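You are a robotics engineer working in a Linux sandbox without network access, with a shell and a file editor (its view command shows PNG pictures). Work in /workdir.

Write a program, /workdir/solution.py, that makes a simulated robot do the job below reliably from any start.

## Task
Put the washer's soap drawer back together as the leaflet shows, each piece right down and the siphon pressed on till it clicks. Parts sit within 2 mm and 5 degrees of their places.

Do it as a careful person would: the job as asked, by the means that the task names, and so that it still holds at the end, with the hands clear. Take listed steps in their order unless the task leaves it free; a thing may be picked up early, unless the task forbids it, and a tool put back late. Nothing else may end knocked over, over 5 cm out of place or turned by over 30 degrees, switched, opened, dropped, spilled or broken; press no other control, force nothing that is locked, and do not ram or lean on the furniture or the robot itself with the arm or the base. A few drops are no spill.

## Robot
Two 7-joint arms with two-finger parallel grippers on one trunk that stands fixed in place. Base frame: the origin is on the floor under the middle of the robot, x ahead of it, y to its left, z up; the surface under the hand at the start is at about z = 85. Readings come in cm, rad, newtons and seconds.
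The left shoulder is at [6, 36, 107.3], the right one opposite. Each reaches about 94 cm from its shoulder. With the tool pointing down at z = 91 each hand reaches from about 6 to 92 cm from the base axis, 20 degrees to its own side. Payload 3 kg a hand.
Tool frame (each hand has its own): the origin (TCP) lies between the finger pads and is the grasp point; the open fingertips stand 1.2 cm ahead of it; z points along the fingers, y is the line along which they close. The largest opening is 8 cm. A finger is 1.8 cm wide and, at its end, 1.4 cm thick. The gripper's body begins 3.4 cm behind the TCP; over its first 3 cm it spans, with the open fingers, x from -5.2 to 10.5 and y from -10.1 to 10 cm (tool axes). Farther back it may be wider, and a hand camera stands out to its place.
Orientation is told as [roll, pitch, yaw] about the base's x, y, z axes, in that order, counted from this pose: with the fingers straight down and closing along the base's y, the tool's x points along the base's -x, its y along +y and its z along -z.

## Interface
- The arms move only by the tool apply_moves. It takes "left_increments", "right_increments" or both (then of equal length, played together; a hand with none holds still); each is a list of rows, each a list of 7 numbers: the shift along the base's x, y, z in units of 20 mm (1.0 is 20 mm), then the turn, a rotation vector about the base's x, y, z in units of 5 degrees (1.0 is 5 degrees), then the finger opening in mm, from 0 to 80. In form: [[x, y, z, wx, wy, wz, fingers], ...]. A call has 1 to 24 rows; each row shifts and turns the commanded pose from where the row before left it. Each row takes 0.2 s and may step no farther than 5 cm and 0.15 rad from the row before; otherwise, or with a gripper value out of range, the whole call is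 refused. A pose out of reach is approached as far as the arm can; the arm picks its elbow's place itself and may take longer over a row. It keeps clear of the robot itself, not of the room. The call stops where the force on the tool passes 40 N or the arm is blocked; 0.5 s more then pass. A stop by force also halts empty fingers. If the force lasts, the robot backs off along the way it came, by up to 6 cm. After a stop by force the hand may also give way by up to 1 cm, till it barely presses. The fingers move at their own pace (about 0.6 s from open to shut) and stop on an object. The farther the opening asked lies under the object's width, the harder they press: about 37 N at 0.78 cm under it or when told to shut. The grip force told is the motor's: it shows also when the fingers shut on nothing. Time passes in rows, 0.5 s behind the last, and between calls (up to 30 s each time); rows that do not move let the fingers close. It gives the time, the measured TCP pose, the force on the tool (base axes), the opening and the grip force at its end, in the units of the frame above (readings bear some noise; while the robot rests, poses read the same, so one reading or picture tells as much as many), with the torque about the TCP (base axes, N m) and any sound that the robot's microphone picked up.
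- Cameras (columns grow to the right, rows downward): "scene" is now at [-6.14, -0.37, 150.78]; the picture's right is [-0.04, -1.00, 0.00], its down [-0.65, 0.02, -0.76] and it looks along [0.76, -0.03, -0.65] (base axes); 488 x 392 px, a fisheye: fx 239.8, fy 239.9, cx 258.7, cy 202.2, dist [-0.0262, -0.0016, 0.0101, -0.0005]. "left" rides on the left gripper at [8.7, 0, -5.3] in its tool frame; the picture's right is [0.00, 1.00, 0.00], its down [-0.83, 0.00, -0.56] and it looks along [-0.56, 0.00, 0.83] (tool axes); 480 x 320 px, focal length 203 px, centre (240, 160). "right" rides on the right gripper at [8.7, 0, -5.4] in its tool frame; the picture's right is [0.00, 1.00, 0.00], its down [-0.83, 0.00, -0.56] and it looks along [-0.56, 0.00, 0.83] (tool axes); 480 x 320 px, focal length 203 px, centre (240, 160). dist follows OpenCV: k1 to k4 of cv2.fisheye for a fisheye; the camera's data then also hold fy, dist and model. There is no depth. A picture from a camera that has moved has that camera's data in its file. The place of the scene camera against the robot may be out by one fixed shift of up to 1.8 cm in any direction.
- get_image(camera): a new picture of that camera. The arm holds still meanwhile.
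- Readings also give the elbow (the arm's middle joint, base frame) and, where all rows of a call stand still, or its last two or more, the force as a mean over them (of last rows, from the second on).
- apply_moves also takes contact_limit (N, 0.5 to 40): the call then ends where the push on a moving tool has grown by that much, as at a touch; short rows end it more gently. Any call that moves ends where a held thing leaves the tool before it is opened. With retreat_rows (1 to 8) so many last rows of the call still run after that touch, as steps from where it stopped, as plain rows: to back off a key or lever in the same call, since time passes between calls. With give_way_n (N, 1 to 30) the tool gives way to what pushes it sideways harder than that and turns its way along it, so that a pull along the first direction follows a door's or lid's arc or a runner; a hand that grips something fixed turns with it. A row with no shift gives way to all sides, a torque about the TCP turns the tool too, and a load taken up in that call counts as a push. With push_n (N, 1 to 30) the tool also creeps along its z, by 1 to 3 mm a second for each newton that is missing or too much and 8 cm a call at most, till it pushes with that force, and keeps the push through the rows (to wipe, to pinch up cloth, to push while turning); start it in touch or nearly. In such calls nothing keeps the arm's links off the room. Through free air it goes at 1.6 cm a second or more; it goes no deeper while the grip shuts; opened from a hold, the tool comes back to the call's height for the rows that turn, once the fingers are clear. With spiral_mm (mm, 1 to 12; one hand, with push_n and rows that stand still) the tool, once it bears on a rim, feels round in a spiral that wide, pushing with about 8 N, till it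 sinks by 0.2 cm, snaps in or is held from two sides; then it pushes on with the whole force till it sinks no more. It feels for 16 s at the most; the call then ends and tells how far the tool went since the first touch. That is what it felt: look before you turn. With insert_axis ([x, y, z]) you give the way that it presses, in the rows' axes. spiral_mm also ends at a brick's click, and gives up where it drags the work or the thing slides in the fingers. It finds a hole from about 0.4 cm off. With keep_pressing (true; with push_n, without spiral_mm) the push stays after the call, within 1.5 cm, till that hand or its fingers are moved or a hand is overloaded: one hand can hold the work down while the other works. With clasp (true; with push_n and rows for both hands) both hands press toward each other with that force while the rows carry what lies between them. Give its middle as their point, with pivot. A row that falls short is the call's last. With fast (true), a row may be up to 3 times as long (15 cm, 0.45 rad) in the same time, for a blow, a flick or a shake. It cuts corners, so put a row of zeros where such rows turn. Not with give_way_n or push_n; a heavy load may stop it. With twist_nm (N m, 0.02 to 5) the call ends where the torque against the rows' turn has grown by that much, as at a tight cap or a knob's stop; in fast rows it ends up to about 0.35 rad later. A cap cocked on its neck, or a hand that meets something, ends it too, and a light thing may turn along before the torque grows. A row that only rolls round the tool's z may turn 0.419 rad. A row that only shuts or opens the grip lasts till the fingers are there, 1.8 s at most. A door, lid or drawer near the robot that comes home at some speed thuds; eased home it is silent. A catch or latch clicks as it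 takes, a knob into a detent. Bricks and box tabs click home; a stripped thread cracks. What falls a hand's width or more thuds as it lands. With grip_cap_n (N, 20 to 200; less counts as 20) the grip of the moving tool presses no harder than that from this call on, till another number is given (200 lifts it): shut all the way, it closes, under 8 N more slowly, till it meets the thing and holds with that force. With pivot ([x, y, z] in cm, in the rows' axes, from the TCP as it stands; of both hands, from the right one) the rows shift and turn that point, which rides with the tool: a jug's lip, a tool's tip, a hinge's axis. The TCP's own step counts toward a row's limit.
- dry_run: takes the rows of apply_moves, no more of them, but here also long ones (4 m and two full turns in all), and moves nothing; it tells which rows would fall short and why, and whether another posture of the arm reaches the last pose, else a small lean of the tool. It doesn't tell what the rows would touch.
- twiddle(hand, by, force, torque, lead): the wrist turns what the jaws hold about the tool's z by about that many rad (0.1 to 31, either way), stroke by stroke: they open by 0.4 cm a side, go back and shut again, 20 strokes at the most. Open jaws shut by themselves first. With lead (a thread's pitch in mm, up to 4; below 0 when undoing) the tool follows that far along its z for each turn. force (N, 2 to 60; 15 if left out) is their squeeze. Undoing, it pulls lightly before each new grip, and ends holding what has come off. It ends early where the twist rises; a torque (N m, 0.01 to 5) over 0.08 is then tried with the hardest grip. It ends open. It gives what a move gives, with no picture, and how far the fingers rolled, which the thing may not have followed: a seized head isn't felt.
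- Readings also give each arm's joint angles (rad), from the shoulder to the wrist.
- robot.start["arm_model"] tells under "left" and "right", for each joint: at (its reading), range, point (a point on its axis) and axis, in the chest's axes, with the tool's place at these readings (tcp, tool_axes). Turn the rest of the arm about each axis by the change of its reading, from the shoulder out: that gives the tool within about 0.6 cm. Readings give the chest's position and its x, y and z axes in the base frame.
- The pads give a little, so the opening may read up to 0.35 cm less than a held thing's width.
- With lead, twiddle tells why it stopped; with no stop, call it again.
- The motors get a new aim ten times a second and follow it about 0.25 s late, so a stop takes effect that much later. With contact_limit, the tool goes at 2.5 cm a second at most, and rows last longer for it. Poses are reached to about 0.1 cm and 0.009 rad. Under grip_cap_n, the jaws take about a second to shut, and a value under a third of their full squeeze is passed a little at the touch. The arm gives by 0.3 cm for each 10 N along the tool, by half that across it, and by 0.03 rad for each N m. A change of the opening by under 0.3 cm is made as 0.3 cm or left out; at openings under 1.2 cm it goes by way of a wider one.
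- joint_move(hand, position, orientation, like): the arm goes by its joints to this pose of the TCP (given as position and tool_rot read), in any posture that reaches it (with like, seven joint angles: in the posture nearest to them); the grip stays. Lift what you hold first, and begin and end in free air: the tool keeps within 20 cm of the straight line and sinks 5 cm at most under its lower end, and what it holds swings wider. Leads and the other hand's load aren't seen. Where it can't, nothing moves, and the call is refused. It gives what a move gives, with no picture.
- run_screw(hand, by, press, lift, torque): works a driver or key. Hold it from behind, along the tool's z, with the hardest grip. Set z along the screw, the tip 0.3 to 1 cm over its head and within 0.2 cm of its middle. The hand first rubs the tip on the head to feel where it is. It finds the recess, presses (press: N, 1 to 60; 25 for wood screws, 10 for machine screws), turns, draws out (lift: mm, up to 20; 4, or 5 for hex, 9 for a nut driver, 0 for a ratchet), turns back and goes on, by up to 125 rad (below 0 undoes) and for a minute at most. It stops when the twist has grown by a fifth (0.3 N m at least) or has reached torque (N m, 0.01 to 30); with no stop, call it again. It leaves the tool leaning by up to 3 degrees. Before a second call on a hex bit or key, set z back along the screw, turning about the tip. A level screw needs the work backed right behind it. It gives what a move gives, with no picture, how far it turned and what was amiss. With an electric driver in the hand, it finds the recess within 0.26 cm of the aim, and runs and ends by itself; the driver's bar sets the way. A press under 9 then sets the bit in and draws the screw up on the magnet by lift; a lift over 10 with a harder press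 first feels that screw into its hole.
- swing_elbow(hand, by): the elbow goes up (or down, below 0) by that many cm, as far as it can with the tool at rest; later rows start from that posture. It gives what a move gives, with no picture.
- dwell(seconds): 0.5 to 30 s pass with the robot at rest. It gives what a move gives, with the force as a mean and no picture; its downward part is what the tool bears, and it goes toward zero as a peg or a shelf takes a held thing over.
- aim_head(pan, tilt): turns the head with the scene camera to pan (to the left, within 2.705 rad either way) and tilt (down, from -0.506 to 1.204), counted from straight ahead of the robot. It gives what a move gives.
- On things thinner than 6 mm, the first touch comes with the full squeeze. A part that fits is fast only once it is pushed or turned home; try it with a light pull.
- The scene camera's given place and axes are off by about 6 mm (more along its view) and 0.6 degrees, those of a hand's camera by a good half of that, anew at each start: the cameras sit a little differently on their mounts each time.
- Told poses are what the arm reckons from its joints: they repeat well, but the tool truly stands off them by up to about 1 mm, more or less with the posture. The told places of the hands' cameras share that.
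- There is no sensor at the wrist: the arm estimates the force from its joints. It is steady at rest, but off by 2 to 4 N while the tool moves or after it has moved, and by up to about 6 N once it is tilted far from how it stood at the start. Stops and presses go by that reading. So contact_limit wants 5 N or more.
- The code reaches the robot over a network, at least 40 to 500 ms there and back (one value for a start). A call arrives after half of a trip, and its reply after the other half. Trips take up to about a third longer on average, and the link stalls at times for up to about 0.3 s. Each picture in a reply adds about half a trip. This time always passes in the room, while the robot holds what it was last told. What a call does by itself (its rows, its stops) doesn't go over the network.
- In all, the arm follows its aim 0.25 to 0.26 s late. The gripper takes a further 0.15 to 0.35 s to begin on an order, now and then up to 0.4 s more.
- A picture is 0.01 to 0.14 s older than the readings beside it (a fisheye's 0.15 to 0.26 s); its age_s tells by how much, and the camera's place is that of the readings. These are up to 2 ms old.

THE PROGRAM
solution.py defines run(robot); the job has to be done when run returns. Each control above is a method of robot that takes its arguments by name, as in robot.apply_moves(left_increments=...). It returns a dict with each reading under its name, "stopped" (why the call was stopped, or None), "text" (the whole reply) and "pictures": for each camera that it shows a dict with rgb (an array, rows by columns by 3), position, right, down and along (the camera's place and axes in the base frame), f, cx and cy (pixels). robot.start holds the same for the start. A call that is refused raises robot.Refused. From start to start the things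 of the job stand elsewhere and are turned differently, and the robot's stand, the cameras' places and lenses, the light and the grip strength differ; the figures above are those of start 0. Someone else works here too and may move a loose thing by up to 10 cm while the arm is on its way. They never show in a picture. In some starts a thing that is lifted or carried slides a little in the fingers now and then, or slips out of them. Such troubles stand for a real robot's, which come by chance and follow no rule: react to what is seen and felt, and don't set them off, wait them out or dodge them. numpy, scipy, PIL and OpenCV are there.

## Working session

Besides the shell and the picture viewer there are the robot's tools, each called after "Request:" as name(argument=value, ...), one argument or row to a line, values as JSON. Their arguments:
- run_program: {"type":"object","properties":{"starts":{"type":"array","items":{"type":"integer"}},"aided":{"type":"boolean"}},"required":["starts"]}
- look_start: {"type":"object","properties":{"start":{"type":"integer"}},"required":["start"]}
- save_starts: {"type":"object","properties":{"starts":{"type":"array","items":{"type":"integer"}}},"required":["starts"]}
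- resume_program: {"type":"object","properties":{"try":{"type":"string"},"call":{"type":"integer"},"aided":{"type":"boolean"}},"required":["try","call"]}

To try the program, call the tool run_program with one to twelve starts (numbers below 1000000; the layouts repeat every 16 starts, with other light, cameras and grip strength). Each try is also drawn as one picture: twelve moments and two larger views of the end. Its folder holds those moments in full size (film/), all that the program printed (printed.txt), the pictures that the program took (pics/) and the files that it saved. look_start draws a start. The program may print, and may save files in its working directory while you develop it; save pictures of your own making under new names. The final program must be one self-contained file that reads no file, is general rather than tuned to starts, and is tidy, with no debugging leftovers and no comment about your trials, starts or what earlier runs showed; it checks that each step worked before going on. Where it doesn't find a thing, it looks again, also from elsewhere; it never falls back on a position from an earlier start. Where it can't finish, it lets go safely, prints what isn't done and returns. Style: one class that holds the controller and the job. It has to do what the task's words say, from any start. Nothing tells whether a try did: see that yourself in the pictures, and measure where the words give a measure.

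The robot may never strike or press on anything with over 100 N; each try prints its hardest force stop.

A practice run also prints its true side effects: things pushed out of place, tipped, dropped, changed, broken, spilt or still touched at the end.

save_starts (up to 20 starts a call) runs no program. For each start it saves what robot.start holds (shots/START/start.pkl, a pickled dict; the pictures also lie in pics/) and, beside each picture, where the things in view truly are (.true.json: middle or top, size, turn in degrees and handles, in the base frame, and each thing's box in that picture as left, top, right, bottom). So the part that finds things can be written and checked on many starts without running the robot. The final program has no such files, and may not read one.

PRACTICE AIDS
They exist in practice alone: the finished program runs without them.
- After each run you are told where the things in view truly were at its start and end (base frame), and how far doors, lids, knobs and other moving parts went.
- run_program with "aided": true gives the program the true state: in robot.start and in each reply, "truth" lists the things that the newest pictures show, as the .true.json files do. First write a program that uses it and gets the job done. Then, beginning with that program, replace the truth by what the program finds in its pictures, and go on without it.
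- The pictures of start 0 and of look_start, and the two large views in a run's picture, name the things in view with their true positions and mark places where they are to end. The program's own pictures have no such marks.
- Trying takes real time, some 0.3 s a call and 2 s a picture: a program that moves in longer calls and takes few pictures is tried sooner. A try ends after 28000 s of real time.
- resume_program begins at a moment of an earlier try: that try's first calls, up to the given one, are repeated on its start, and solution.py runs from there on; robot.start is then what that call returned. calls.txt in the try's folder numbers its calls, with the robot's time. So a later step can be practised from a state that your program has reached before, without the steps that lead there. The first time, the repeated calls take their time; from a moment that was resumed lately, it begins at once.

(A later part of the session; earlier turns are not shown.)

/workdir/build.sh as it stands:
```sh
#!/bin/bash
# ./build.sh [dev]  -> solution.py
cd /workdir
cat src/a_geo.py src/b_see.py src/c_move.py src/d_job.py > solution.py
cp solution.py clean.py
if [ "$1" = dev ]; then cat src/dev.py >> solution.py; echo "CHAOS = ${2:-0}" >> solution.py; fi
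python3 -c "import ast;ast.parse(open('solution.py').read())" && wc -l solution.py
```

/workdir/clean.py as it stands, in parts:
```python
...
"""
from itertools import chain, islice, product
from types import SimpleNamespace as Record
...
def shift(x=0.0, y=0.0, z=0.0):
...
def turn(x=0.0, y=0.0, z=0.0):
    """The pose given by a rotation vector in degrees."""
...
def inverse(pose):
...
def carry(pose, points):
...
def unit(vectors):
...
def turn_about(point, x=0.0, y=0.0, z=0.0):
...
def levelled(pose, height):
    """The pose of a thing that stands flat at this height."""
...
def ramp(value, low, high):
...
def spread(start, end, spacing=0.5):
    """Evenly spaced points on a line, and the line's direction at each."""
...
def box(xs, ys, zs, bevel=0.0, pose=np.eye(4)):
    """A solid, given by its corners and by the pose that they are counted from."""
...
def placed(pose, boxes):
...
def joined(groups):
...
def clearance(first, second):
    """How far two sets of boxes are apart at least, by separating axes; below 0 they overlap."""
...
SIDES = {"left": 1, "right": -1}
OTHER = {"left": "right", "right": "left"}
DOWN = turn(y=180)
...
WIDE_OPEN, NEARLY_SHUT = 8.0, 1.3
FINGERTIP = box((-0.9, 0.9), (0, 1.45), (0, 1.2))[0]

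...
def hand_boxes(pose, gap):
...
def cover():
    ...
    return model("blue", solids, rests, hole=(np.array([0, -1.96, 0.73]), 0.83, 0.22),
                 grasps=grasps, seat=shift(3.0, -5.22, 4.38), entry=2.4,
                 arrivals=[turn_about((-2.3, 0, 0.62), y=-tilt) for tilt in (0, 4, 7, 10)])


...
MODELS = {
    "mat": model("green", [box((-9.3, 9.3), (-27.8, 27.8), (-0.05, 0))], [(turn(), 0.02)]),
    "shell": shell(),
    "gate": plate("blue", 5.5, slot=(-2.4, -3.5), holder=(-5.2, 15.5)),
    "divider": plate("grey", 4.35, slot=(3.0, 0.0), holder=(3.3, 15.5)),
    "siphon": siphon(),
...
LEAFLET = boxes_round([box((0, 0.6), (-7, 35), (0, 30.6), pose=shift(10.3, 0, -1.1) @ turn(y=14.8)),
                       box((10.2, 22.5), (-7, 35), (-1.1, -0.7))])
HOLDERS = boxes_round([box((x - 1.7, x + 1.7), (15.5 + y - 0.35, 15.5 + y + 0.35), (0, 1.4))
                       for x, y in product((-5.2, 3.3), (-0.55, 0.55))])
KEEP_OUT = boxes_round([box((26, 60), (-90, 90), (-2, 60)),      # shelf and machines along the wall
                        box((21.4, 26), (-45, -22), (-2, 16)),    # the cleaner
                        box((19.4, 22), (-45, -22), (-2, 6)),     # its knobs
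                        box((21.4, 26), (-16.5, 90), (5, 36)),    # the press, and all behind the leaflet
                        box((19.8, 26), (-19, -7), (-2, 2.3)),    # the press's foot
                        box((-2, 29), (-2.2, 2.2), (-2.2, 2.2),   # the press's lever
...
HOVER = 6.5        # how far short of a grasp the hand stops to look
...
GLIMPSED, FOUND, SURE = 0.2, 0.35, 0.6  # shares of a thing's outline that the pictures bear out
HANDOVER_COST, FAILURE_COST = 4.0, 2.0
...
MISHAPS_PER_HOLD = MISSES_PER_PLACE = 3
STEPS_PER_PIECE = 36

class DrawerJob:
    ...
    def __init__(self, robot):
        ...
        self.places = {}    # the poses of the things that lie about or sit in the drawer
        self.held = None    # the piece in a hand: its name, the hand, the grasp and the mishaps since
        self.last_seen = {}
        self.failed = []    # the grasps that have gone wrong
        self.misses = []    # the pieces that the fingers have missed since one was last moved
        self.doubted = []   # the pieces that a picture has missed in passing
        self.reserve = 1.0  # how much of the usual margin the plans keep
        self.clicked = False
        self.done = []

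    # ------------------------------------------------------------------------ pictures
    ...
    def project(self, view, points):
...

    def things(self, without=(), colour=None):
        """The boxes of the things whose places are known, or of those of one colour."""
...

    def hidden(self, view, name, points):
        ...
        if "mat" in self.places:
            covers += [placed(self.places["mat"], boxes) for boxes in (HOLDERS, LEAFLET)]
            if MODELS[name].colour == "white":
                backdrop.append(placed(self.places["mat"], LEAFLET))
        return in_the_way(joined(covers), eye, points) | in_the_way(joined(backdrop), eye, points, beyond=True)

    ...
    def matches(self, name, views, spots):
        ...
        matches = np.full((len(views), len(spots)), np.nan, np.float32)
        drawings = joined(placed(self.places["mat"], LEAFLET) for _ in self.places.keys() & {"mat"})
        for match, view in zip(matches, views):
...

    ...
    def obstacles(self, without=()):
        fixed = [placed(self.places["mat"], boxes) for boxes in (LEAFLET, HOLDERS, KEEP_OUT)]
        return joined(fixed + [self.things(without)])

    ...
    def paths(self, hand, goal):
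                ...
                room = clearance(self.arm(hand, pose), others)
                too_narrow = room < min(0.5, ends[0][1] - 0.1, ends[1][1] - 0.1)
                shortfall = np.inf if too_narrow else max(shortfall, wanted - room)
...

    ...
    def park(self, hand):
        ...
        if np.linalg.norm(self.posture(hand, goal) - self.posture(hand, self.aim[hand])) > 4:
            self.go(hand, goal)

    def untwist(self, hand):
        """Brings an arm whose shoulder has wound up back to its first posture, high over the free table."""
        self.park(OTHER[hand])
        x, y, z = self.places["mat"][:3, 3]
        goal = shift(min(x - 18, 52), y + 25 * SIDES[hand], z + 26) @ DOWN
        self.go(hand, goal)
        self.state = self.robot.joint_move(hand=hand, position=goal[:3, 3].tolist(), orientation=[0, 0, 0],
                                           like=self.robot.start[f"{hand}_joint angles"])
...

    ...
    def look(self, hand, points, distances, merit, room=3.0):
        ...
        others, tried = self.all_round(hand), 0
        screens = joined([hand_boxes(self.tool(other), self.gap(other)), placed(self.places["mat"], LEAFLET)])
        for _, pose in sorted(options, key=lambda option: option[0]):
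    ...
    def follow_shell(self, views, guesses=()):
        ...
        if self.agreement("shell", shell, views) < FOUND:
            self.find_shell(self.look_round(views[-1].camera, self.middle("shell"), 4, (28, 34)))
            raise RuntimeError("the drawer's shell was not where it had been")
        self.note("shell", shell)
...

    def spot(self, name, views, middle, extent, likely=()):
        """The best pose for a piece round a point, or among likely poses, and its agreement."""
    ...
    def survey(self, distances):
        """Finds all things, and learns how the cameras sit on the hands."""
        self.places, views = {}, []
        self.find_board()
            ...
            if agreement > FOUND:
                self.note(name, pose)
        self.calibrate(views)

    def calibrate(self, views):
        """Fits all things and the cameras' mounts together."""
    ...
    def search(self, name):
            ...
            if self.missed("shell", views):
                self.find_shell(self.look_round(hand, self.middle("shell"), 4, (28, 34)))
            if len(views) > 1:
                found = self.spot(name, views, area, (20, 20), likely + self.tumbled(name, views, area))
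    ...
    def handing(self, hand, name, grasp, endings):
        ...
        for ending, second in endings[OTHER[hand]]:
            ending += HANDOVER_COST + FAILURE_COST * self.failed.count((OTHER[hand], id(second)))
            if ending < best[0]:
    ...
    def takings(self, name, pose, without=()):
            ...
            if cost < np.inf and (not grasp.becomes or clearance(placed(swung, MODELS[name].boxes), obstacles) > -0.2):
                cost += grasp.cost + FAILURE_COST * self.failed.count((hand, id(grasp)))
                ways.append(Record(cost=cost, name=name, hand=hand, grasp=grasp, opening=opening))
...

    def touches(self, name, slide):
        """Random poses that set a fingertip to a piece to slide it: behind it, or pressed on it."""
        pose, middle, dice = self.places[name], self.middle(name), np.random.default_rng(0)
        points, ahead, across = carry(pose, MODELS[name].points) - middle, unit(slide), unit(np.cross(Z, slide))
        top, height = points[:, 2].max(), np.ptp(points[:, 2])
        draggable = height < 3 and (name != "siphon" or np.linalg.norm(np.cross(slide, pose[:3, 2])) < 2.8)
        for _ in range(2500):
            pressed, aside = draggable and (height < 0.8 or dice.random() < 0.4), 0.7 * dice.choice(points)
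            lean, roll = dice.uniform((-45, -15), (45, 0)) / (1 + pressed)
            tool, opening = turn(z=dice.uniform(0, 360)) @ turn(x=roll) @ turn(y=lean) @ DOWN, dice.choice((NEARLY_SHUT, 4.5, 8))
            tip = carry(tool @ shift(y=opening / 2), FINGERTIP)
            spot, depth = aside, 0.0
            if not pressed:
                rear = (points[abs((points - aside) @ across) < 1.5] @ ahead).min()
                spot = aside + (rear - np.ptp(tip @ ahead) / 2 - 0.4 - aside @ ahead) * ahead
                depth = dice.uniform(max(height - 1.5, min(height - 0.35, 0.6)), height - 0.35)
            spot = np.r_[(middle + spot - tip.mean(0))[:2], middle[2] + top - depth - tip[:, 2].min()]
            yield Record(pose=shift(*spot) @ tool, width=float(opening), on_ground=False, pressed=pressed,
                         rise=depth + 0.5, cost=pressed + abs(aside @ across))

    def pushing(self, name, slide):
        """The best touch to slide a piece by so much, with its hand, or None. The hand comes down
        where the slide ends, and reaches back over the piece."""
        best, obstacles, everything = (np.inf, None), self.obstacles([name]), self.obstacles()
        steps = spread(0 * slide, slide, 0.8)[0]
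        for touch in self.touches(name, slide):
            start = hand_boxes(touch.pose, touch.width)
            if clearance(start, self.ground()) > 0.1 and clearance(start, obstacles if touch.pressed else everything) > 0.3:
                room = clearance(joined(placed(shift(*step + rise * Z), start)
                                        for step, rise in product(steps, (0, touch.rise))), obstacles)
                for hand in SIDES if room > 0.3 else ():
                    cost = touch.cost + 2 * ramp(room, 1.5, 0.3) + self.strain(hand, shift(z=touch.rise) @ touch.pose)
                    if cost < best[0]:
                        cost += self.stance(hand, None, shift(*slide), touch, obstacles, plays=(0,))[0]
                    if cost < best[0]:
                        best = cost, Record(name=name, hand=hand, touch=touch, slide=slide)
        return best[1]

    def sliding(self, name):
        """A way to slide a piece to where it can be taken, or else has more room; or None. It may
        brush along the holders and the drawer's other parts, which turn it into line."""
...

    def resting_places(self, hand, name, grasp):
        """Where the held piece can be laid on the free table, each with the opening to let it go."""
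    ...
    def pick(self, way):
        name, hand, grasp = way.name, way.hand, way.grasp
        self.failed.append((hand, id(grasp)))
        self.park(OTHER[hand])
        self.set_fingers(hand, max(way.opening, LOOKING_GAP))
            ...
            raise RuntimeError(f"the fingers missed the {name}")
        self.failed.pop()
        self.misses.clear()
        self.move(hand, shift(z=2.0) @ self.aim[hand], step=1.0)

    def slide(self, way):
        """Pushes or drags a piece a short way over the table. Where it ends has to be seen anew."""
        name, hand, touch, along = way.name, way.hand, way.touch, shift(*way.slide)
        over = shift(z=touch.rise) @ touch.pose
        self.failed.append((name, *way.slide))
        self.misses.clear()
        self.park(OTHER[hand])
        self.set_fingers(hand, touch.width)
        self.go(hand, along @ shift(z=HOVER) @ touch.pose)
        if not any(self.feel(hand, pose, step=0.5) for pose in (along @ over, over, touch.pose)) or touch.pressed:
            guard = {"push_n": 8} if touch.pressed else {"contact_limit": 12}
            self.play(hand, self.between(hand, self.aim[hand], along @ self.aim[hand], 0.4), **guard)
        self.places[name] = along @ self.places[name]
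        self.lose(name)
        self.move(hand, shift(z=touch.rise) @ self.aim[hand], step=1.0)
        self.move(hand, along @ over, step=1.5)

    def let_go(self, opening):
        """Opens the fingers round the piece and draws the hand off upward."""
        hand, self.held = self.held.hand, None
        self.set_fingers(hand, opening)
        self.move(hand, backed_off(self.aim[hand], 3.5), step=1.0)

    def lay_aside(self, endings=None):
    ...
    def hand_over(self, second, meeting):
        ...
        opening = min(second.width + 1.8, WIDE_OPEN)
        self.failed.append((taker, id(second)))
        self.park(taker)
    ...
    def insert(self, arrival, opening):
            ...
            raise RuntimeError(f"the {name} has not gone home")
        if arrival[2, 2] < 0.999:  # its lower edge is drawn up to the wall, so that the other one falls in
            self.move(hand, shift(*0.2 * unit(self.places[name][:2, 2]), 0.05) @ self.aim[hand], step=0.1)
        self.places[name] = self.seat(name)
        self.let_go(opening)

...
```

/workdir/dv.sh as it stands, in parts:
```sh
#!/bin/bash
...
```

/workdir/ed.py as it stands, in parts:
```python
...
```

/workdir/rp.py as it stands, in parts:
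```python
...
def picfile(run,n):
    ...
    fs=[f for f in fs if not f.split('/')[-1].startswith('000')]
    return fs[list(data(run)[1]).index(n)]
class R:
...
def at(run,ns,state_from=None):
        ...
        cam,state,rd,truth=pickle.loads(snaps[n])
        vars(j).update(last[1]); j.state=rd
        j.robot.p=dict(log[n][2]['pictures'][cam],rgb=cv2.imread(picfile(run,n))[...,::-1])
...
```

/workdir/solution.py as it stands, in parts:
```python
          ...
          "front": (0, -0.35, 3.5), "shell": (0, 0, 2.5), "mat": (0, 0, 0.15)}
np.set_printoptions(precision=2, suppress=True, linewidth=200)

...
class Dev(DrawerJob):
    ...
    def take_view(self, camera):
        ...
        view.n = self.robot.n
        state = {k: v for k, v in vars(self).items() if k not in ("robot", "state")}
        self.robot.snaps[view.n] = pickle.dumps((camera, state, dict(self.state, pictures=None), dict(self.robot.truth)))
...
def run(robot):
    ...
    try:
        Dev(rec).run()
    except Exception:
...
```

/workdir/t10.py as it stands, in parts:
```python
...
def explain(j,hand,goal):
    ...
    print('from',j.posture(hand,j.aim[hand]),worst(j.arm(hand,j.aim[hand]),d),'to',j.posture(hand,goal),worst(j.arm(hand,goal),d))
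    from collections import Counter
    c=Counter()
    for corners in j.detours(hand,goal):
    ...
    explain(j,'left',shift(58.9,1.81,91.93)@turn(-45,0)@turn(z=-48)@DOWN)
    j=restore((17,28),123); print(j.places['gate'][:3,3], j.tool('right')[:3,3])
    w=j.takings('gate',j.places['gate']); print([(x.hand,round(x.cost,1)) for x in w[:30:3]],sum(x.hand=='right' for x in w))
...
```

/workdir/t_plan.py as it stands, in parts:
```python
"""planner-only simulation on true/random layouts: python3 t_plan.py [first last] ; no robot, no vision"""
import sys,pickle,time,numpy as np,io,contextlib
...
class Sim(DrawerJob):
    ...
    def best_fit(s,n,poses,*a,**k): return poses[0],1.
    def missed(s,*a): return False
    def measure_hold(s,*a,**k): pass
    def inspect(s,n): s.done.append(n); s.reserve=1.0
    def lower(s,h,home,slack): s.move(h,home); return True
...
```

```bash
cd /workdir && cat > p.py <<'E'
from ed import *
sub(A,'FINGERTIP = box((-0.9, 0.9), (0, 1.45), (0, 1.2))[0]','FINGERTIP = box((-0.9, 0.9), (0, 1.45), (1.2,))[0]')
sub(A,'seat=shift(3.0, -5.22, 4.38)','seat=shift(3.0, -5.25, 4.38)')
sub(A,'from itertools import','from collections import Counter\nfrom itertools import')
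sub(A,'STEPS_PER_PIECE = 36','STEPS_PER_PIECE = 48')
between(D,'    def touches(self, name, slide):','    def resting_places','''    def touches(self, name, slide):
        """Random poses that set a fingertip to a piece to slide it: behind it, or else pressed on it."""
        pose, ahead, across, dice = self.places[name], unit(slide), unit(np.cross(Z, slide)), np.random.default_rng(0)
        hanging = np.clip(clearance(placed(pose, MODELS[name].boxes), self.ground()), -0.4, 0.4)
        points = carry(shift(z=-hanging) @ pose, MODELS[name].points)
        middle, foot, top = points.mean(0), points[:, 2].min(), points[:, 2].max()
        draggable = np.linalg.norm(np.cross(slide, pose[:3, 2])) < 3.1 if name == "siphon" else top - foot < 0.6
        for _ in range(3000):
            pressed, aside = draggable and dice.random() < 0.2, 0.7 * (dice.choice(points) - middle)
            lean, roll = dice.uniform((-45, -15), (45, 0)) * dice.choice((0.2, 0.5, 1 - 0.5 * pressed))
            tool = turn(z=dice.uniform(0, 360)) @ turn(x=roll) @ turn(y=lean) @ DOWN
            opening, level = dice.choice((NEARLY_SHUT, 4.5, WIDE_OPEN)), foot + dice.choice((0.05, 0.4, 0.9, 1.6))
            tip = carry(tool @ shift(y=opening / 2), FINGERTIP)
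            spot, lane = middle + aside, points[abs((points - middle - aside) @ across) < 1.0]
            if pressed:
                level = top
            elif level + tip[(tip @ ahead).argmax(), 2] - tip[:, 2].min() < lane[:, 2].max(initial=foot) - 0.17:
                spot = spot + ((lane - spot) @ ahead).min() * ahead - (np.ptp(tip @ ahead) / 2 + 0.5) * ahead
            else:
                continue
            yield Record(pose=shift(*(spot - tip.mean(0))[:2], level - tip[:, 2].min()) @ tool, width=float(opening),
                         on_ground=level < foot + 0.1, pressed=pressed, rise=top - level + 0.5,
                         cost=4 * pressed + (level < foot + 0.1) + abs(aside @ across))

    def pushing(self, name, slide, cost):
        """The best touch to slide a piece by so much, with its hand, or None. The hand comes down
        where the slide ends, and reaches back over the piece."""
        best, obstacles, everything = (np.inf, None), self.obstacles([name]), self.obstacles()
        steps = spread(0 * slide, slide, 0.8)[0]
        for touch in self.touches(name, slide):
            start = hand_boxes(touch.pose, touch.width)
            if clearance(start, obstacles if touch.pressed else everything) > 0.3:
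                swept = joined(placed(shift(*step + rise * Z), start) for step, rise in product(steps, (0, touch.rise)))
                room = clearance(swept, obstacles) if clearance(swept, self.ground()) > 0 else 0
                for hand in SIDES if room > 0.3 else ():
                    price = touch.cost + 2 * ramp(room, 1.5, 0.3) + self.strain(hand, shift(z=touch.rise) @ touch.pose)
                    if price < best[0]:
                        price += self.stance(hand, None, shift(*slide), touch, obstacles, plays=(0,))[0]
                    if price < best[0]:
                        best = price, Record(cost=cost + price, name=name, hand=hand, touch=touch, slide=slide)
        return best[1]

    def sliding(self, name):
        """A way to slide a piece to where it can be taken, or else has more room; or None. It may
        brush along things, which turn it into line."""
        pose, boxes, obstacles, slides = self.places[name], MODELS[name].boxes, self.obstacles([name]), []
        barriers = joined([obstacles, placed(shift(z=-0.5), self.ground())])
        start = clearance(placed(pose, boxes), obstacles)
        for angle, length in product(range(0, 360, 30), (3, 5.5)):
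            slide, across = carry(turn(z=angle), [length * X, Y])
            for yaw, aside in product((0, -12, 12, -24, 24), (0, -0.5, 0.5)):
                lined_up = shift(*aside * across) @ turn_about(self.middle(name), z=yaw) @ pose
                on_the_way = [placed(shift(*step) @ lined_up, boxes) for step in (*spread(0 * slide, slide)[0], slide)]
                if clearance(joined(on_the_way), barriers) > min(start - 0.1, 0.1):
                    gain = min(clearance(on_the_way[-1], obstacles), 8) - start - 0.2 * slide[0]
                    gain += 8 * bool(self.takings(name, shift(*slide) @ lined_up))
                    cost = abs(yaw) / 12 + abs(aside) + FAILURE_COST * self.failed[name, *slide] - gain
                    slides += [(slide, cost)] * int(gain > 0)
                    break
        ways = (self.pushing(name, *entry) for entry in sorted(slides, key=lambda entry: entry[1]))
        return min(islice(filter(None, ways), 4), key=lambda way: way.cost, default=None)

''')
between(D,'    def slide(self, way):','    def let_go','''    def slide(self, way):
        """Pushes or drags a piece a short way over the table. Where it ends has to be seen anew."""
        name, hand, touch, along = way.name, way.hand, way.touch, shift(*way.slide)
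        over = shift(z=touch.rise) @ touch.pose
        self.failed[name, *way.slide] += 1
        self.misses.clear()
        self.park(OTHER[hand])
        self.set_fingers(hand, touch.width)
        self.go(hand, along @ shift(z=HOVER) @ touch.pose)
        if not any(self.feel(hand, pose, step=0.5) for pose in (along @ over, over)):
            met = self.feel(hand, shift(z=-0.3 * (touch.on_ground or touch.pressed)) @ touch.pose, step=0.25, limit=6)
            if touch.on_ground:
                self.move(hand, shift(z=0.05) @ self.tool(hand) if met else touch.pose)
            if (self.tool(hand) - touch.pose)[2, 3] < 0.4:
                guard = {"push_n": 7} if touch.pressed else {"contact_limit": 7}
                self.play(hand, self.between(hand, self.aim[hand], along @ self.aim[hand], 0.4), **guard)
        self.places[name] = along @ self.places[name]
        self.lose(name)
        self.move(hand, shift(*-0.2 * unit(way.slide)[:2], touch.rise) @ self.aim[hand], step=1.0)
        self.move(hand, along @ over, step=1.5)
        self.follow_board(hand)

''')
# board tracking
sub(D,'''    def spot(self, name, views''','''    def follow_board(self, hand):
        """Finds the shell anew, and the kit board, which may have been dragged along with it."""
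        views = self.look_round(hand, self.middle("shell"), 4, (28, 34))
        mat, before = self.places["mat"], self.places["shell"]
        self.find_shell(views)
        dragged = levelled(self.places["shell"] @ inverse(before) @ mat, mat[2, 3])
        pose, agreement = self.best_fit("mat", [mat, dragged], views, (0.5, 0.5, 0.01, 1e-4, 1e-4, 0.02))
        if agreement > FOUND and self.mismatch("mat", pose, mat) > AMISS:
            self.places["mat"] = pose

    def spot(self, name, views''')
sub(D,'''            self.find_shell(self.look_round(views[-1].camera, self.middle("shell"), 4, (28, 34)))
''','''            self.follow_board(views[-1].camera)
''')
sub(D,'''                self.find_shell(self.look_round(hand, self.middle("shell"), 4, (28, 34)))
''','''                self.follow_board(hand)
''')
sub(D,'''                self.note(name, pose)
        self.calibrate(views)
''','''                self.note(name, pose)
        self.calibrate(views)
        self.site = self.places["mat"]
''')
sub(D,'self.places, views = {}, []','self.places, self.site, views = {}, None, []')
sub(B,'''        self.held = None ''','''        self.site = None    # the pose of the kit board's mat as the survey left it
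        self.held = None ''')
sub(B,'self.failed = []    # the grasps that have gone wrong','self.failed = Counter()  # how often each hand, grasp and slide has been tried in vain')
sub(B,'''    def things(self, without''','''    def beside_board(self, boxes):
        """Boxes of the workplace, which stay where they are if the kit board is dragged."""
        return placed(self.places["mat"] if self.site is None else self.site, boxes)

    def things(self, without''')
sub(B,'covers += [placed(self.places["mat"], boxes) for boxes in (HOLDERS, LEAFLET)]','covers += [placed(self.places["mat"], HOLDERS), self.beside_board(LEAFLET)]')
sub(B,'backdrop.append(placed(self.places["mat"], LEAFLET))','backdrop.append(self.beside_board(LEAFLET))')
sub(B,'joined(placed(self.places["mat"], LEAFLET) for _','joined(self.beside_board(LEAFLET) for _')
sub(C,'''        fixed = [placed(self.places["mat"], boxes) for boxes in (LEAFLET, HOLDERS, KEEP_OUT)]
        return joined(fixed + [self.things(without)])''','''        return joined([self.beside_board(LEAFLET), self.beside_board(KEEP_OUT),
                       placed(self.places["mat"], HOLDERS), self.things(without)])''')
sub(C,'placed(self.places["mat"], LEAFLET)])','self.beside_board(LEAFLET)])')
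# failures
sub(D,'FAILURE_COST * self.failed.count((OTHER[hand], id(second)))','FAILURE_COST * self.failed[OTHER[hand], id(second)]')
sub(D,'grasp.cost + FAILURE_COST * self.failed.count((hand, id(grasp)))','grasp.cost + FAILURE_COST * (self.failed[hand, id(grasp)] + self.failed[hand] / 2)')
sub(D,'        self.failed.append((hand, id(grasp)))\n','        self.failed.update([hand, (hand, id(grasp))])\n')
sub(D,'''        self.failed.pop()
        self.misses.clear()''','''        self.failed.subtract([hand, (hand, id(grasp))])
        self.misses.clear()''')
sub(D,'self.failed.append((taker, id(second)))','self.failed[taker, id(second)] += 1')
sub(D,'''            self.failed.pop()
            raise''','''            self.failed[taker, id(second)] -= 1
            raise''')
sub(D,'''        self.failed.pop()
        self.park(giver)''','''        self.failed[taker, id(second)] -= 1
        self.park(giver)''')
sub(D,'''        self.reserve = 1.0

''','''        self.reserve = 1.0
        self.failed.clear()

''')
# cover
between(D,'        if arrival[2, 2] < 0.999:','        self.places[name] = self.seat(name)\n        self.let_go','''        if name == "cover":  # it is drawn toward its fin and its lower edge, so that the far edges fall in
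            draw = self.places["shell"][:3, :2] @ (0.2 * unit(arrival[:2, 2]) + (0, 0.15)) + 0.05 * Z
            self.move(hand, shift(*draw) @ self.aim[hand], step=0.1)
''')
# paths
sub(C,'too_narrow = room < min(0.5, ends[0][1] - 0.1, ends[1][1] - 0.1)','too_narrow = room < min(0.5, ends[0][1] - 0.35, ends[1][1] - 0.35)')
between(C,'    def untwist(self, hand):','        self.go(hand, goal)\n        self.state = self.robot.joint_move','''    def untwist(self, hand):
        """Brings an arm whose shoulder has wound up back to its first posture, high over the free table."""
        x, y, z = self.places["mat"][:3, 3]
        goal = shift(min(x - 18, 52), y + 36 * SIDES[hand], z + 26) @ DOWN
        if not self.load(OTHER[hand]) or np.linalg.norm((self.tool(OTHER[hand]) - goal)[:3, 3]) < 32:
            self.park(OTHER[hand])
''')
s=open('t_plan.py').read().replace("    def missed(s,*a): return False","    def missed(s,*a): return False\n    def follow_board(s,*a): pass").replace("s.reserve=1.0","s.reserve=1.0; s.failed.clear()"); open('t_plan.py','w').write(s)
s=open('rp.py').read().replace("vars(j).update(last[1]); j.state=rd","j.site=None; vars(j).update(last[1]); j.state=rd; j.failed=Counter(j.failed)"); open('rp.py','w').write(s)
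E
PYTHONPATH=. python3 p.py; ./build.sh dev; sed -i "s/j=restore((17,28),123); print/j=restore((17,28),123); j.places['gate']=j.spot('gate',at((17,28),[n for n,c in pics((17,28)) if 105<n<=122])[1],np.array([35,-36,85]),(20,20))[0]; print/" t10.py; python3 t10.py; (python3 t_fall.py - 11,31,71,91 & python3 t_fall.py - 106,126,141; wait)
```

```text
1815 solution.py
from [  80.6   26.    89.2    0.3    0.4 -195.9] (0.3, 'front') to [ 58.9   1.8  91.9 -45.   -0.  -48. ] (3.2, 'ground')
[("(0.2, 'front')", 45), ("(-3.3, 'front')", 9), ("(0.0, 'front')", 8), ("(-2.5, 'front')", 6), ("(-2.7, 'front')", 6), ("(-2.8, 'front')", 3)]
[ 32.4 -35.9  85. ] [ 43.3 -31.1 102.6]
[('left', np.float64(3.0)), ('left', np.float64(5.1)), ('right', np.float64(5.9)), ('left', np.float64(6.4)), ('right', np.float64(8.6)), ('left', np.float64(8.6)), ('left', np.float64(8.9)), ('left', np.float64(9.3)), ('left', np.float64(9.7)), ('left', np.float64(9.7))] 21
from [ 45.6  37.8 105.9  -0.   -0.   -0.1] (14.7, 'keep9') to [  33.6  -36.3   92.7   -0.3   -1.4 -195.6] (-4.2, 'arm')
[("(-10.4, 'arm')", 6), ("(-7.9, 'arm')", 1), ("(-7.8, 'arm')", 1), ("(-7.7, 'arm')", 1), ("(-7.2, 'arm')", 1), ("(-10.5, 'arm')", 1)]
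31 divider 70.5 [ 5.4 11.7] rest 0 20s OK fro-l ASIDE SLIDE-div-l div-l ASIDE div-r HO in0.2 | 
{'divider': '3/3'}
91 divider 60.5 [ 7.8 16.1] rest 0 21s OK fro-l ASIDE SLIDE-div-l div-l ASIDE div-r HO in0.2 | 
{'divider': '4/4'}
```

```bash
cd /workdir && sed -i 's/self.failed\[name, \*slide\]/self.failed[(name, *slide)]/; s/self.failed\[name, \*way.slide\]/self.failed[(name, *way.slide)]/' src/d_job.py; head -12 runs/017_start33/calls.txt | cut -c1-140; wc -l runs/017_start33/calls.txt; awk '{print $2,$3,$4}' runs/017_start33/calls.txt | sed 's/[0-9.]//g' | sort | uniq -c | sort -rn | head; ls runs/013_start6; W=300 ./ev.sh 13
```

```text
1 1.6 s apply_moves
2 3.1 s apply_moves
3 5.7 s apply_moves
4 8.0 s apply_moves
5 9.2 s aim_head
6 10.2 s dwell
7 10.3 s get_image
8 10.5 s dry_run
9 12.7 s apply_moves
10 12.8 s dry_run
11 16.6 s apply_moves
12 16.6 s get_image
398 runs/017_start33/calls.txt
    240  s apply_moves
     84  s dry_run
     72  s get_image
      1  s dwell
      1  s aim_head
pics
== 6: grep: /workdir/runs/013_start6/dev.txt: No such file or directory
```

```bash
cd /workdir && cat > p.py <<'E'
from ed import *
sub(V,'''        Dev(rec).run()''','''        if RESUME:
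            import base64
            rec.start, (cam, state, readings, rec.truth), rec.n = pickle.loads(base64.b64decode(RESUME))
            rec.log += rec.log[:1] * rec.n
            job = Dev(rec)
            vars(job).update(state, state=readings, failed=Counter(), survey=lambda *a: None, site=state.get("site", state["places"]["mat"]))
            job.run()
        else:
            Dev(rec).run()''')
sub(V,'if k not in ("robot", "state")}','if k not in ("robot", "state", "survey")}')
sub(V,'np.set_printoptions','RESUME = None\nnp.set_printoptions')
E
PYTHONPATH=. python3 p.py; cat > res.py <<'E'
"""python3 res.py RUN START CALL [chaos]: dev build that resumes at the picture taken at CALL"""
import sys,os,pickle,base64
r,s,n=map(int,sys.argv[1:4]); d='runs/%03d_start%d'%(r,s)
os.system('./build.sh dev '+(sys.argv[4] if len(sys.argv)>4 else '0'))
snaps=pickle.load(open(d+'/snaps.pkl','rb')); log=pickle.load(open(d+'/log.pkl','rb'))
assert n in snaps,[k for k in snaps if abs(k-n)<20]
open('solution.py','a').write('RESUME = %r\n'%base64.b64encode(pickle.dumps((log[0][2],pickle.loads(snaps[n]),n))))
E
python3 res.py 17 22 133
```

```text
1824 solution.py
```

Request:
resume_program(
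  try="017_start22",
  call=133,
  aided=true,
)

```text
start 22: the program ran to its end; ended at 747 s after 214 calls; force stops 0; side effects: none; picture: runs/018_start22/film.png
truly, at the start (base frame, cm): liquid gate middle [65.3, 11.5, 89.4], turned -90.0 degrees; drawer divider middle [73.8, 11.5, 89.4], turned -90.0 degrees; softener cover middle [68.2, -31.3, 87.3], turned -23.0 degrees; drawer front middle [75.7, 21.7, 89.6], turned 170.0 degrees; softener siphon middle [85.5, -17.4, 85.9], turned -129.0 degrees; laundry brush middle [66.0, 33.0, 87.1], turned -80.0 degrees; leaflet middle [86.7, 10.0, 99.7], turned -90.0 degrees; laundry soap bar middle [66.0, 50.0, 86.7], turned -75.0 degrees; soap drawer shell middle [70.5, -5.2, 88.6], turned -90.0 degrees; drawer kit board middle [70.5, -4.0, 86.2], turned -90.0 degrees; button blank middle [66.0, -53.0, 85.9], turned -90.0 degrees
truly, at the end (base frame, cm): liquid gate middle [68.0, -10.3, 89.8], turned -91.0 degrees; drawer divider middle [50.6, 4.1, 85.1], turned -41.0 degrees; softener cover middle [68.2, -31.3, 87.3], turned -23.0 degrees; drawer front middle [49.3, 18.1, 88.5], turned 171.0 degrees; laundry brush middle [66.0, 33.0, 87.1], turned -80.0 degrees; button blank middle [66.0, -53.0, 85.9], turned -90.0 degrees; laundry soap bar middle [66.0, 50.0, 86.7], turned -75.0 degrees; button blank middle [66.0, -57.0, 85.9], turned -90.0 degrees; button tray middle [68.0, -57.0, 86.2], turned -90.0 degrees; button blank middle [66.0, -61.0, 85.9], turned -90.0 degrees; belt buckle middle [70.5, -54.0, 85.7], turned -90.0 degrees; belt buckle middle [70.5, -60.0, 85.7], turned -90.0 degrees; ink pad middle [66.5, -73.0, 85.8], turned -90.0 degrees; plastic jug middle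 [68.0, 65.9, 91.3], turned 90.0 degrees
truly, parts that move: laundry scale tare button slides from 0 (shut) to 2 (open) mm: -0 at the start, -0 to -0 on the way, -0 at the end; button press lever turns from 0 (shut) to 45 (open) degrees: -0 at the start, -0 to -0 on the way, -0 at the end; press ram slides from 0 (shut) to 52 (open) mm: -0 at the start, -0 to -0 on the way, -0 at the end; ultrasonic timer turns from 0 (shut) to 270 (open) degrees: 0 at the start, 0 to 0 on the way, 0 at the end; print key slides from 0 (shut) to 3 (open) mm: -0 at the start, -0 to -0 on the way, -0 at the end; printer switch turns from 0 (shut) to 50 (open) degrees: -0 at the start, -0 to -0 on the way, -0 at the end
[181] Setback: there is no way to take the divider.
[345] Giving up: there is no way to take the divider.
[347] Not done: divider, siphon, cover, front.
[347] cpu 115 calls 347 pictures 46
```

```bash
cd /workdir; W=900 ./ev.sh 18; ./dv.sh 18 22 | grep -v "fit 10x" | cut -c1-140 | head -60
```

```text
== 22: 133SEARCH 147Pfro-l 158ASIDE 165SEARCH (there is no way to take the divider) 181SEARCH (there is no way to take the divider) 194SEARCH 208SLIDE-div-l 233SEARCH 246Pdiv-l 258ASIDE 266SEARCH Giving up: there is no way to take the divider. Not done: divider, siphon, cover, front. 
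#133 t=257 SEARCH divider
 #147 fit 1x4 0.73 shell y-89.7 t0.6 e [0.06 0.11 -0.29] y-90.0 t0
 #147 fit 22x4 0.76 divider y90.0 t66.4 e [0.01 0.12 -0.14] y-90.0 t68
#147 t=284 PICK front left cost 5.4 open 4.1 w 2.452902794787416 [75.91 21.88 93.15 -4.09 -21.86 -99.74] in piece [0. -0.13 7.22] [0. 0.37 -
 #152 fit 1x1 0.84 front y170.3 t0.2 e [0.09 0.09 -0.18] y170.0 t0
 #154 left [75.4, 21.85, 94.61] F[-0.5, 1.5, -1.4] gap 4.11 
 #155 left [75.98, 21.69, 93.13] F[-0.5, 0.7, 0.0] gap 4.11 
#158 t=319 ASIDE front
 #163 left [50.86, 17.93, 92.43] F[1.0, 0.7, 0.7] gap 1.63 TOUCH r8
#165 t=331 SEARCH front
 #181 fit 1x4 0.82 shell y-89.8 t0.3 e [-0.04 0.33 -0.13] y-90.0 t0
 #181 fit 37x4 0.69 front y170.7 t0.2 e [-0.03 0.22 -0.15] y171.0 t0
Setback: there is no way to take the divider.
#181 t=358 SEARCH divider
 #194 fit 1x4 0.85 shell y-89.9 t0.1 e [-0.03 0.24 -0.21] y-90.0 t0
 #194 fit 22x4 0.78 divider y90.9 t66.2 e [-0.02 0.15 -0.09] y-90.0 t68
Setback: there is no way to take the divider.
#194 t=395 SEARCH divider
 #208 fit 1x4 0.76 shell y-89.8 t0.5 e [0.04 0.12 -0.26] y-90.0 t0
 #208 fit 22x4 0.81 divider y-88.0 t66.8 e [0.01 0.12 -0.13] y-90.0 t68
#208 t=436 SLIDE divider left [-5.5 0. 0.] pressed False open 1.3 [77.22 8.76 89.2 -9.75 -13.13 7.4]
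 #213 left [71.71, 8.77, 90.96] F[0.2, -0.7, 1.9] gap 1.33 
 #214 left [77.25, 8.77, 91.02] F[0.0, 0.3, -1.3] gap 1.33 
 #215 left [77.24, 8.78, 89.26] F[-0.4, -0.1, 3.5] gap 1.33 
 #216 left [71.76, 8.69, 89.25] F[0.9, 0.3, -1.2] gap 1.33 
 #233 fit 3x4 0.86 shell y-91.0 t0.1 e [-0.02 0.21 -0.17] y-91.0 t0
 #233 fit 2x4 0.71 mat y-89.8 t0.1 e [0.01 0.24 -0.21] y-90.0 t0
#233 t=496 SEARCH divider
 #246 fit 1x4 0.78 shell y-90.9 t0.5 e [0.04 0.19 -0.23] y-91.0 t0
 #246 fit 22x4 0.83 divider y138.0 t88.1 e [0.02 0.18 -0.01] y-72.0 t90
#246 t=519 PICK divider left cost 5.3 open 5.9 w 4.35 [71.78 7.91 87.47 -15.55 -4.29 -70.83] in piece [0. 1.32 2.31] [0. -0.95 -0.31]
 #251 fit 1x1 0.76 divider y132.1 t87.6 e [0.05 0.03 -0.02] y-72.0 t90
 #253 left [71.88, 7.81, 88.94] F[1.6, 0.8, 0.3] gap 5.99 
 #254 left [71.88, 7.82, 87.54] F[0.8, 0.4, 1.7] gap 5.99 TOUCH r7
#258 t=546 ASIDE divider
 #264 left [51.22, 3.34, 86.46] F[-0.5, -0.7, 0.7] gap 4.29 TOUCH r10
#266 t=564 SEARCH divider
 #282 fit 1x4 0.80 shell y-90.9 t0.7 e [-0.08 0.3 -0.15] y-91.0 t0
 #282 fit 22x4 0.30 divider y-149.0 t91.3 e [16.63 -4.06 1.16] y-41.0 t90
 #295 fit 1x4 0.77 shell y-90.8 t0.3 e [0.01 0.36 -0.14] y-91.0 t0
 #295 fit 18x4 0.20 divider y60.1 t90.6 e [-0.72 17.08 0.84] y-41.0 t90
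 #315 fit 1x4 0.91 shell y-90.9 t0.3 e [0.06 0.08 -0.22] y-91.0 t0
 #315 fit 22x4 0.32 divider y-96.0 t3.1 e [22.74 -10.74 4.35] y-41.0 t90
 #328 fit 1x4 0.81 shell y-90.9 t0.5 e [-0.04 0.17 -0.15] y-91.0 t0
 #328 fit 22x4 0.22 divider y-116.2 t92.9 e [16.6 -17.46 1.09] y-41.0 t90
 #345 fit 1x4 0.73 shell y-91.2 t0.5 e [0.06 0.19 -0.26] y-91.0 t0
 #345 fit 22x4 0.28 divider y-142.4 t85.2 e [15.96 -3.2 2.44] y-41.0 t90
Giving up: there is no way to take the divider.
Not done: divider, siphon, cover, front.
cpu 115 calls 347 pictures 46
```

```bash
cd /workdir && ls runs/018_start22/pics | head -8 | tr '\n' ' '; python3 - <<'E'
from rp import *
ims=[]; run=(18,22)
for n in [n for n,c in pics(run) if 266<n<296][:8]:
    j,(v,)=at(run,[n]); c,ok=j.project(v,np.array([[50.6,4.1,85.3]])); c=c[0].astype(int)
    if not ok[0]: continue
    sl=np.s_[max(c[1]-45,0):c[1]+45,max(c[0]-60,0):c[0]+60]
    print(n,v.picture['rgb'][c[1],c[0]],v.rgb[c[1],c[0]].round(),v.match['grey'][c[1],c[0]])
    im=np.vstack([v.picture['rgb'][sl][...,::-1],np.uint8(255*v.match['grey'][sl])[...,None].repeat(3,2)])
    im=cv2.resize(np.ascontiguousarray(im),None,fx=2.5,fy=2.5,interpolation=cv2.INTER_CUBIC)
    cv2.putText(im,str(n),(4,14),0,.5,(0,255,255),1); ims.append(im)
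sheet(ims,4)
E
```

```text
161_left.json 161_left.png 164_left.json 164_left.png 168_left.json 168_left.png 171_left.json 171_left.png 271 [117 139 158] [103. 122. 134.] 1.0
275 [128 153 172] [112. 134. 146.] 1.0
278 [170 202 224] [149. 177. 190.] 0.13008982
282 [150 178 199] [132. 156. 169.] 0.86621654
285 [169 149 105] [148. 130.  89.] 0.0
288 [177 160 126] [155. 140. 107.] 0.0
292 [131 132 124] [115. 115. 105.] 0.4011678
295 [196 179 148] [172. 157. 126.] 0.0
```

View /workdir/v/a.png

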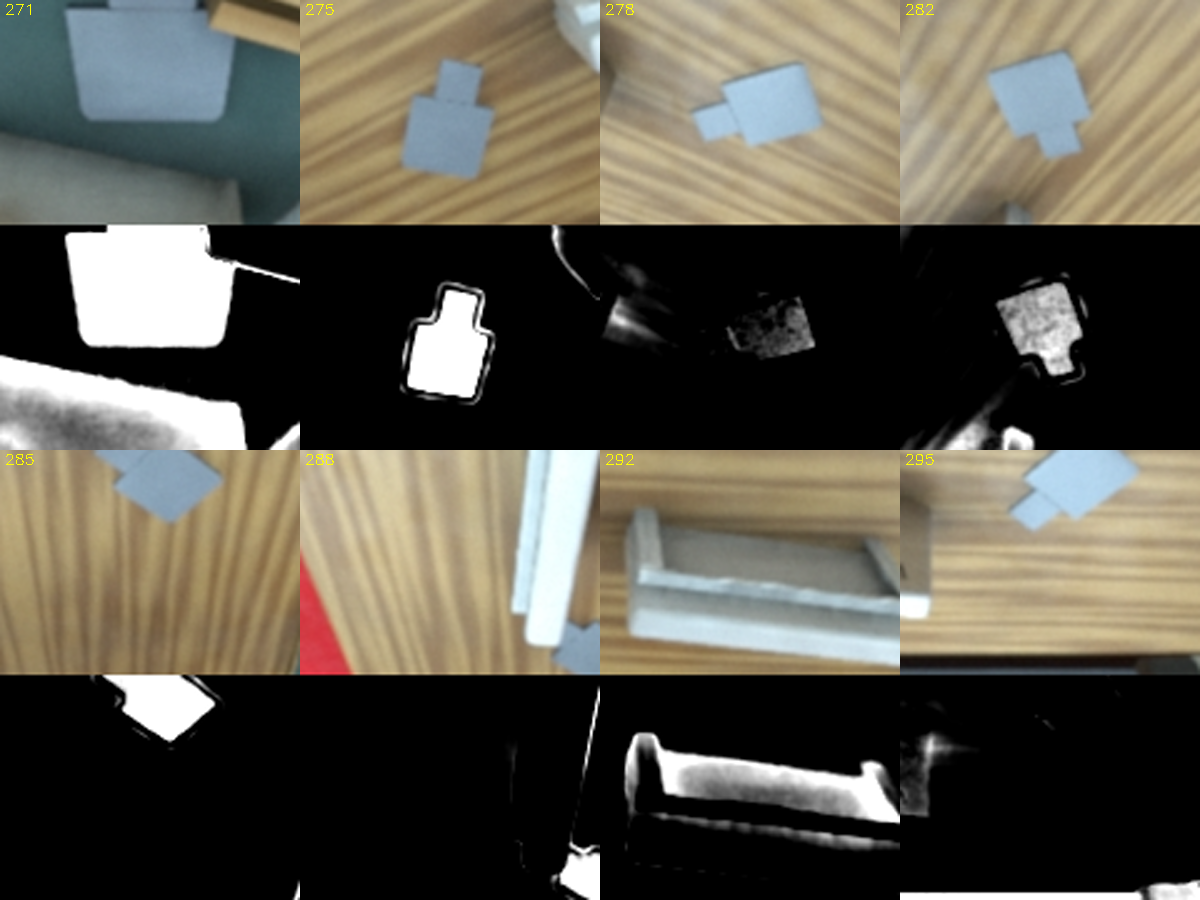

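```bash
cd /workdir && sed -i 's/    return fs\[list(data(run)\[1\]).index(n)\]/    ks=list(data(run)[1]); return fs[len(fs)-len(ks)+ks.index(n)]/' rp.py; python3 - <<'E'
from rp import *
run=(18,22)
j,vs=at(run,[n for n,c in pics(run) if 266<n<283])
for v in vs:
    c=j.project(v,np.array([[50.6,4.1,85.3]]))[0][0].astype(int); print(v.n,v.rgb[c[1]-2:c[1]+3,c[0]-2:c[0]+3].mean((0,1)).round(),v.match['grey'][c[1],c[0]],v.match['white'][c[1],c[0]])
area=np.array([50.6,4.1,87.1])
for nm,ps in (('tumbled',j.tumbled('divider',vs,area)),('cand',j.candidates('divider',vs,area[:2],(20,20),[86.1,85.0],range(0,360,15),2))):
    print(nm,[carry(p,CENTRE['divider']).round().tolist() for p in ps])
best=j.best_fit('divider',[shift(50.6,4.1,85.15)@turn(z=y)@turn(x=90)@shift(z=-3.3) for y in range(0,360,15)],vs,(.7,.7,.4,.1,.1,.15),outline_wanted=60); print(best[1],err(j,'divider',best[0]))
E
cat t_div.py | head -30; cat t_col2.py | head -40
```

```text
271 [113. 134. 147.] 1.0 1.0
275 [149. 177. 191.] 0.11262563 1.0
278 [131. 155. 168.] 0.86744994 1.0
282 [121. 143. 156.] 1.0 1.0
tumbled [[34.0, 6.0, 93.0], [35.0, 7.0, 94.0], [35.0, 7.0, 94.0], [35.0, 6.0, 94.0], [35.0, 6.0, 93.0], [35.0, 6.0, 94.0], [34.0, 6.0, 93.0], [35.0, 6.0, 94.0], [35.0, 8.0, 94.0], [34.0, 6.0, 93.0], [35.0, 7.0, 94.0], [34.0, 6.0, 92.0]]
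cand [[68.0, 1.0, 86.0], [67.0, 1.0, 86.0]]
0.27948727990032024 divider [50.48  4.27 85.21] yaw 89.3 tilt 87.4 err [-0.12  0.17  0.11] (-41.0,90)
from rp import *
import re,sys
H=[];Sv=[];I=[]
for d in sorted(glob.glob('runs/01[456]_start*')):
    run=tuple(map(int,re.findall(r'\d+',d)))
    if run in((15,28),(14,8)): continue
    txt=open(d+'/dev.txt').read(); ps=pics(run)
    first=int(re.search(r'#(\d+) t=\d+ (PICK|SLIDE|SEARCH)',txt)[1])
    ns=[n for n,c in ps if n<=first and c!='scene'][-12:]; nxt=[n for n,c in ps if n>first][0]
    j,views=at(run,ns,state_from=nxt); j.held=None
    j.places={k:j.places[k] for k in('mat','shell','gate') if k in j.places}
    Sv.append(j.best_fit('divider',[j.places['mat']@MODELS['divider'].holder],views,(0.3,0.1,0.05,0.02,0.005,0.02),reaches=(4,3,2))[1])
    for m in list(re.finditer(r'#(\d+) t=\d+ INSERT divider',txt))[:1]:
        n=[n for n,c in ps if n>int(m[1])][:2]
        j,vs=at(run,n)
        if j.held and j.held.name=='divider':
            tool=j.tool(j.held.hand); H.append(j.best_fit('divider',[tool@inverse(j.held.grasp.pose)],vs,(0.15,0.08,0.15,.008,0.006,.008),tool)[1])
print('survey',np.sort(Sv)); print('held',np.sort(H))
from rp import *
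import re,sys
S={k:[] for k in('up','held','flat','table','shell','mat','wood')}
def samp(j,v,name,pts):
    q,ok=j.project(v,pts); eye=j.camera_pose(v)[:3,3]
    ok&=~in_the_way(joined([v.hands,j.things([name]),placed(j.places['mat'],HOLDERS),placed(j.places['mat'],LEAFLET)]),eye,pts)
    c,r=q[ok].round().astype(int).T
    return cv2.GaussianBlur(v.rgb,(0,0),.7)[r,c]+3
for d in sorted(glob.glob('runs/01[456]_start*')):
    run=tuple(map(int,re.findall(r'\d+',d)))
    if run in((15,28),(14,8)): continue
    txt=open(d+'/dev.txt').read()
    first=int(re.search(r'#(\d+) t=\d+ (PICK|SLIDE|SEARCH)',txt)[1])
    ps=pics(run); ns=[n for n,c in ps if n<=first and c!='scene'][-12:]; nxt=[n for n,c in ps if n>first][0]
    j,views=at(run,ns,state_from=nxt); hold=j.places['mat']@MODELS['divider'].holder
    face=np.array(list(product((-1.2,0,1.2),[0],(2.2,3.4))))
    for v in views:
        if abs(unit(carry(inverse(hold),j.camera_pose(v)[:3,3])-3*Z)[1])>.4: S['up'].append(samp(j,v,'divider',carry(hold,face)))
        rng=np.random.default_rng(0)
        S['shell'].append(samp(j,v,'shell',carry(j.places['shell'],rng.uniform((-4.5,-9,1),(4.5,9,4),(12,3)))))
        S['mat'].append(samp(j,v,'',carry(j.places['mat'],rng.uniform((-8,-26,0),(8,26,0),(8,3)))))
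        S['wood'].append(samp(j,v,'',carry(j.places['mat'],rng.uniform((-25,-26,-1),(-12,26,-1),(5,3)))))
    for m in re.finditer(r'#(\d+) t=\d+ INSERT divider',txt):
        n=[n for n,c in ps if n>int(m[1])][:1]
        j,(v,)=at(run,n)
        if j.held and j.held.name=='divider': S['held'].append(samp(j,v,'divider',carry(j.places['divider'],np.array(list(product((-1.2,0,1.2),[0],(1,2,3)))))))
    for m in re.finditer(r'#(\d+) t=\d+ PICK divider',txt):
        n=[n for n,c in ps if n>int(m[1])][:1]
        j,(v,)=at(run,n); p=j.places['divider']
        if abs(p[2,1])>.5: S['flat'].append(samp(j,v,'divider',carry(p,np.array(list(product((-1.2,0,1.2),[0],(1,2,3)))))))
    if run in((16,35),(16,22),(16,36)):
        for n in [n for n,c in ps][-40:]:
            j,(v,)=at(run,[n]); t=v.truth['divider']
            if t['n']==n and t['tilt']<3:
                p=shift(*t['centre'])@turn(z=t['yaw']+90)
                if abs(unit(carry(inverse(p),j.camera_pose(v)[:3,3]))[1])>.4: S['table'].append(samp(j,v,'divider',carry(p,np.array(list(product((-1.2,0,1.2),[0],(-2,-1,0)))))))
S={k:np.vstack(v) for k,v in S.items() if v}; pickle.dump(S,open('/tmp/cols.pkl','wb'))

for k,p in S.items():
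    r,g,b=p.T; P=(2,10,50,90,98)
```

```bash
cd /workdir && python3 - <<'E'
from rp import *
run=(18,22)
j,vs=at(run,[n for n,c in pics(run) if 266<n<283])
best=j.best_fit('divider',[shift(50.6,4.1,85.15)@turn(z=y)@turn(x=90)@shift(z=-3.3) for y in range(0,360,15)],vs,(.7,.7,.4,.1,.1,.15),outline_wanted=60)
p=best[0]; print(j.agreement('divider',p,vs),[round(j.agreement('divider',p,[v]),2) for v in vs], clearance(placed(p,MODELS['divider'].boxes),j.ground()))
for v in vs:
    t=j.trace(v,'divider',p,3); print(t.expected,len(t.offset),np.percentile(t.offset,(10,50,90)),np.percentile(t.likely,(10,50,90)),np.percentile(t.strength,(10,50,90)))
sheet([overlay(j,v,{'divider':p},sc=5,crop=12) for v in vs],4)
E
```

```text
0.27948727990032024 [np.float64(0.58), np.float64(0.01), np.float64(0.14), np.float64(0.31)] 0.06822059594325425
46 44 [-0.64 -0.03  0.37] [0.19 0.34 0.64] [ 7.97 11.82 15.97]
46 4 [-0.47 -0.34  0.03] [0.06 0.06 0.1 ] [13.37 24.32 25.28]
46 22 [-1.26 -0.52  0.02] [0.1  0.21 0.45] [ 8.32 13.99 18.05]
46 28 [-0.95 -0.15  0.13] [0.11 0.33 0.7 ] [10.08 14.77 20.23]
```

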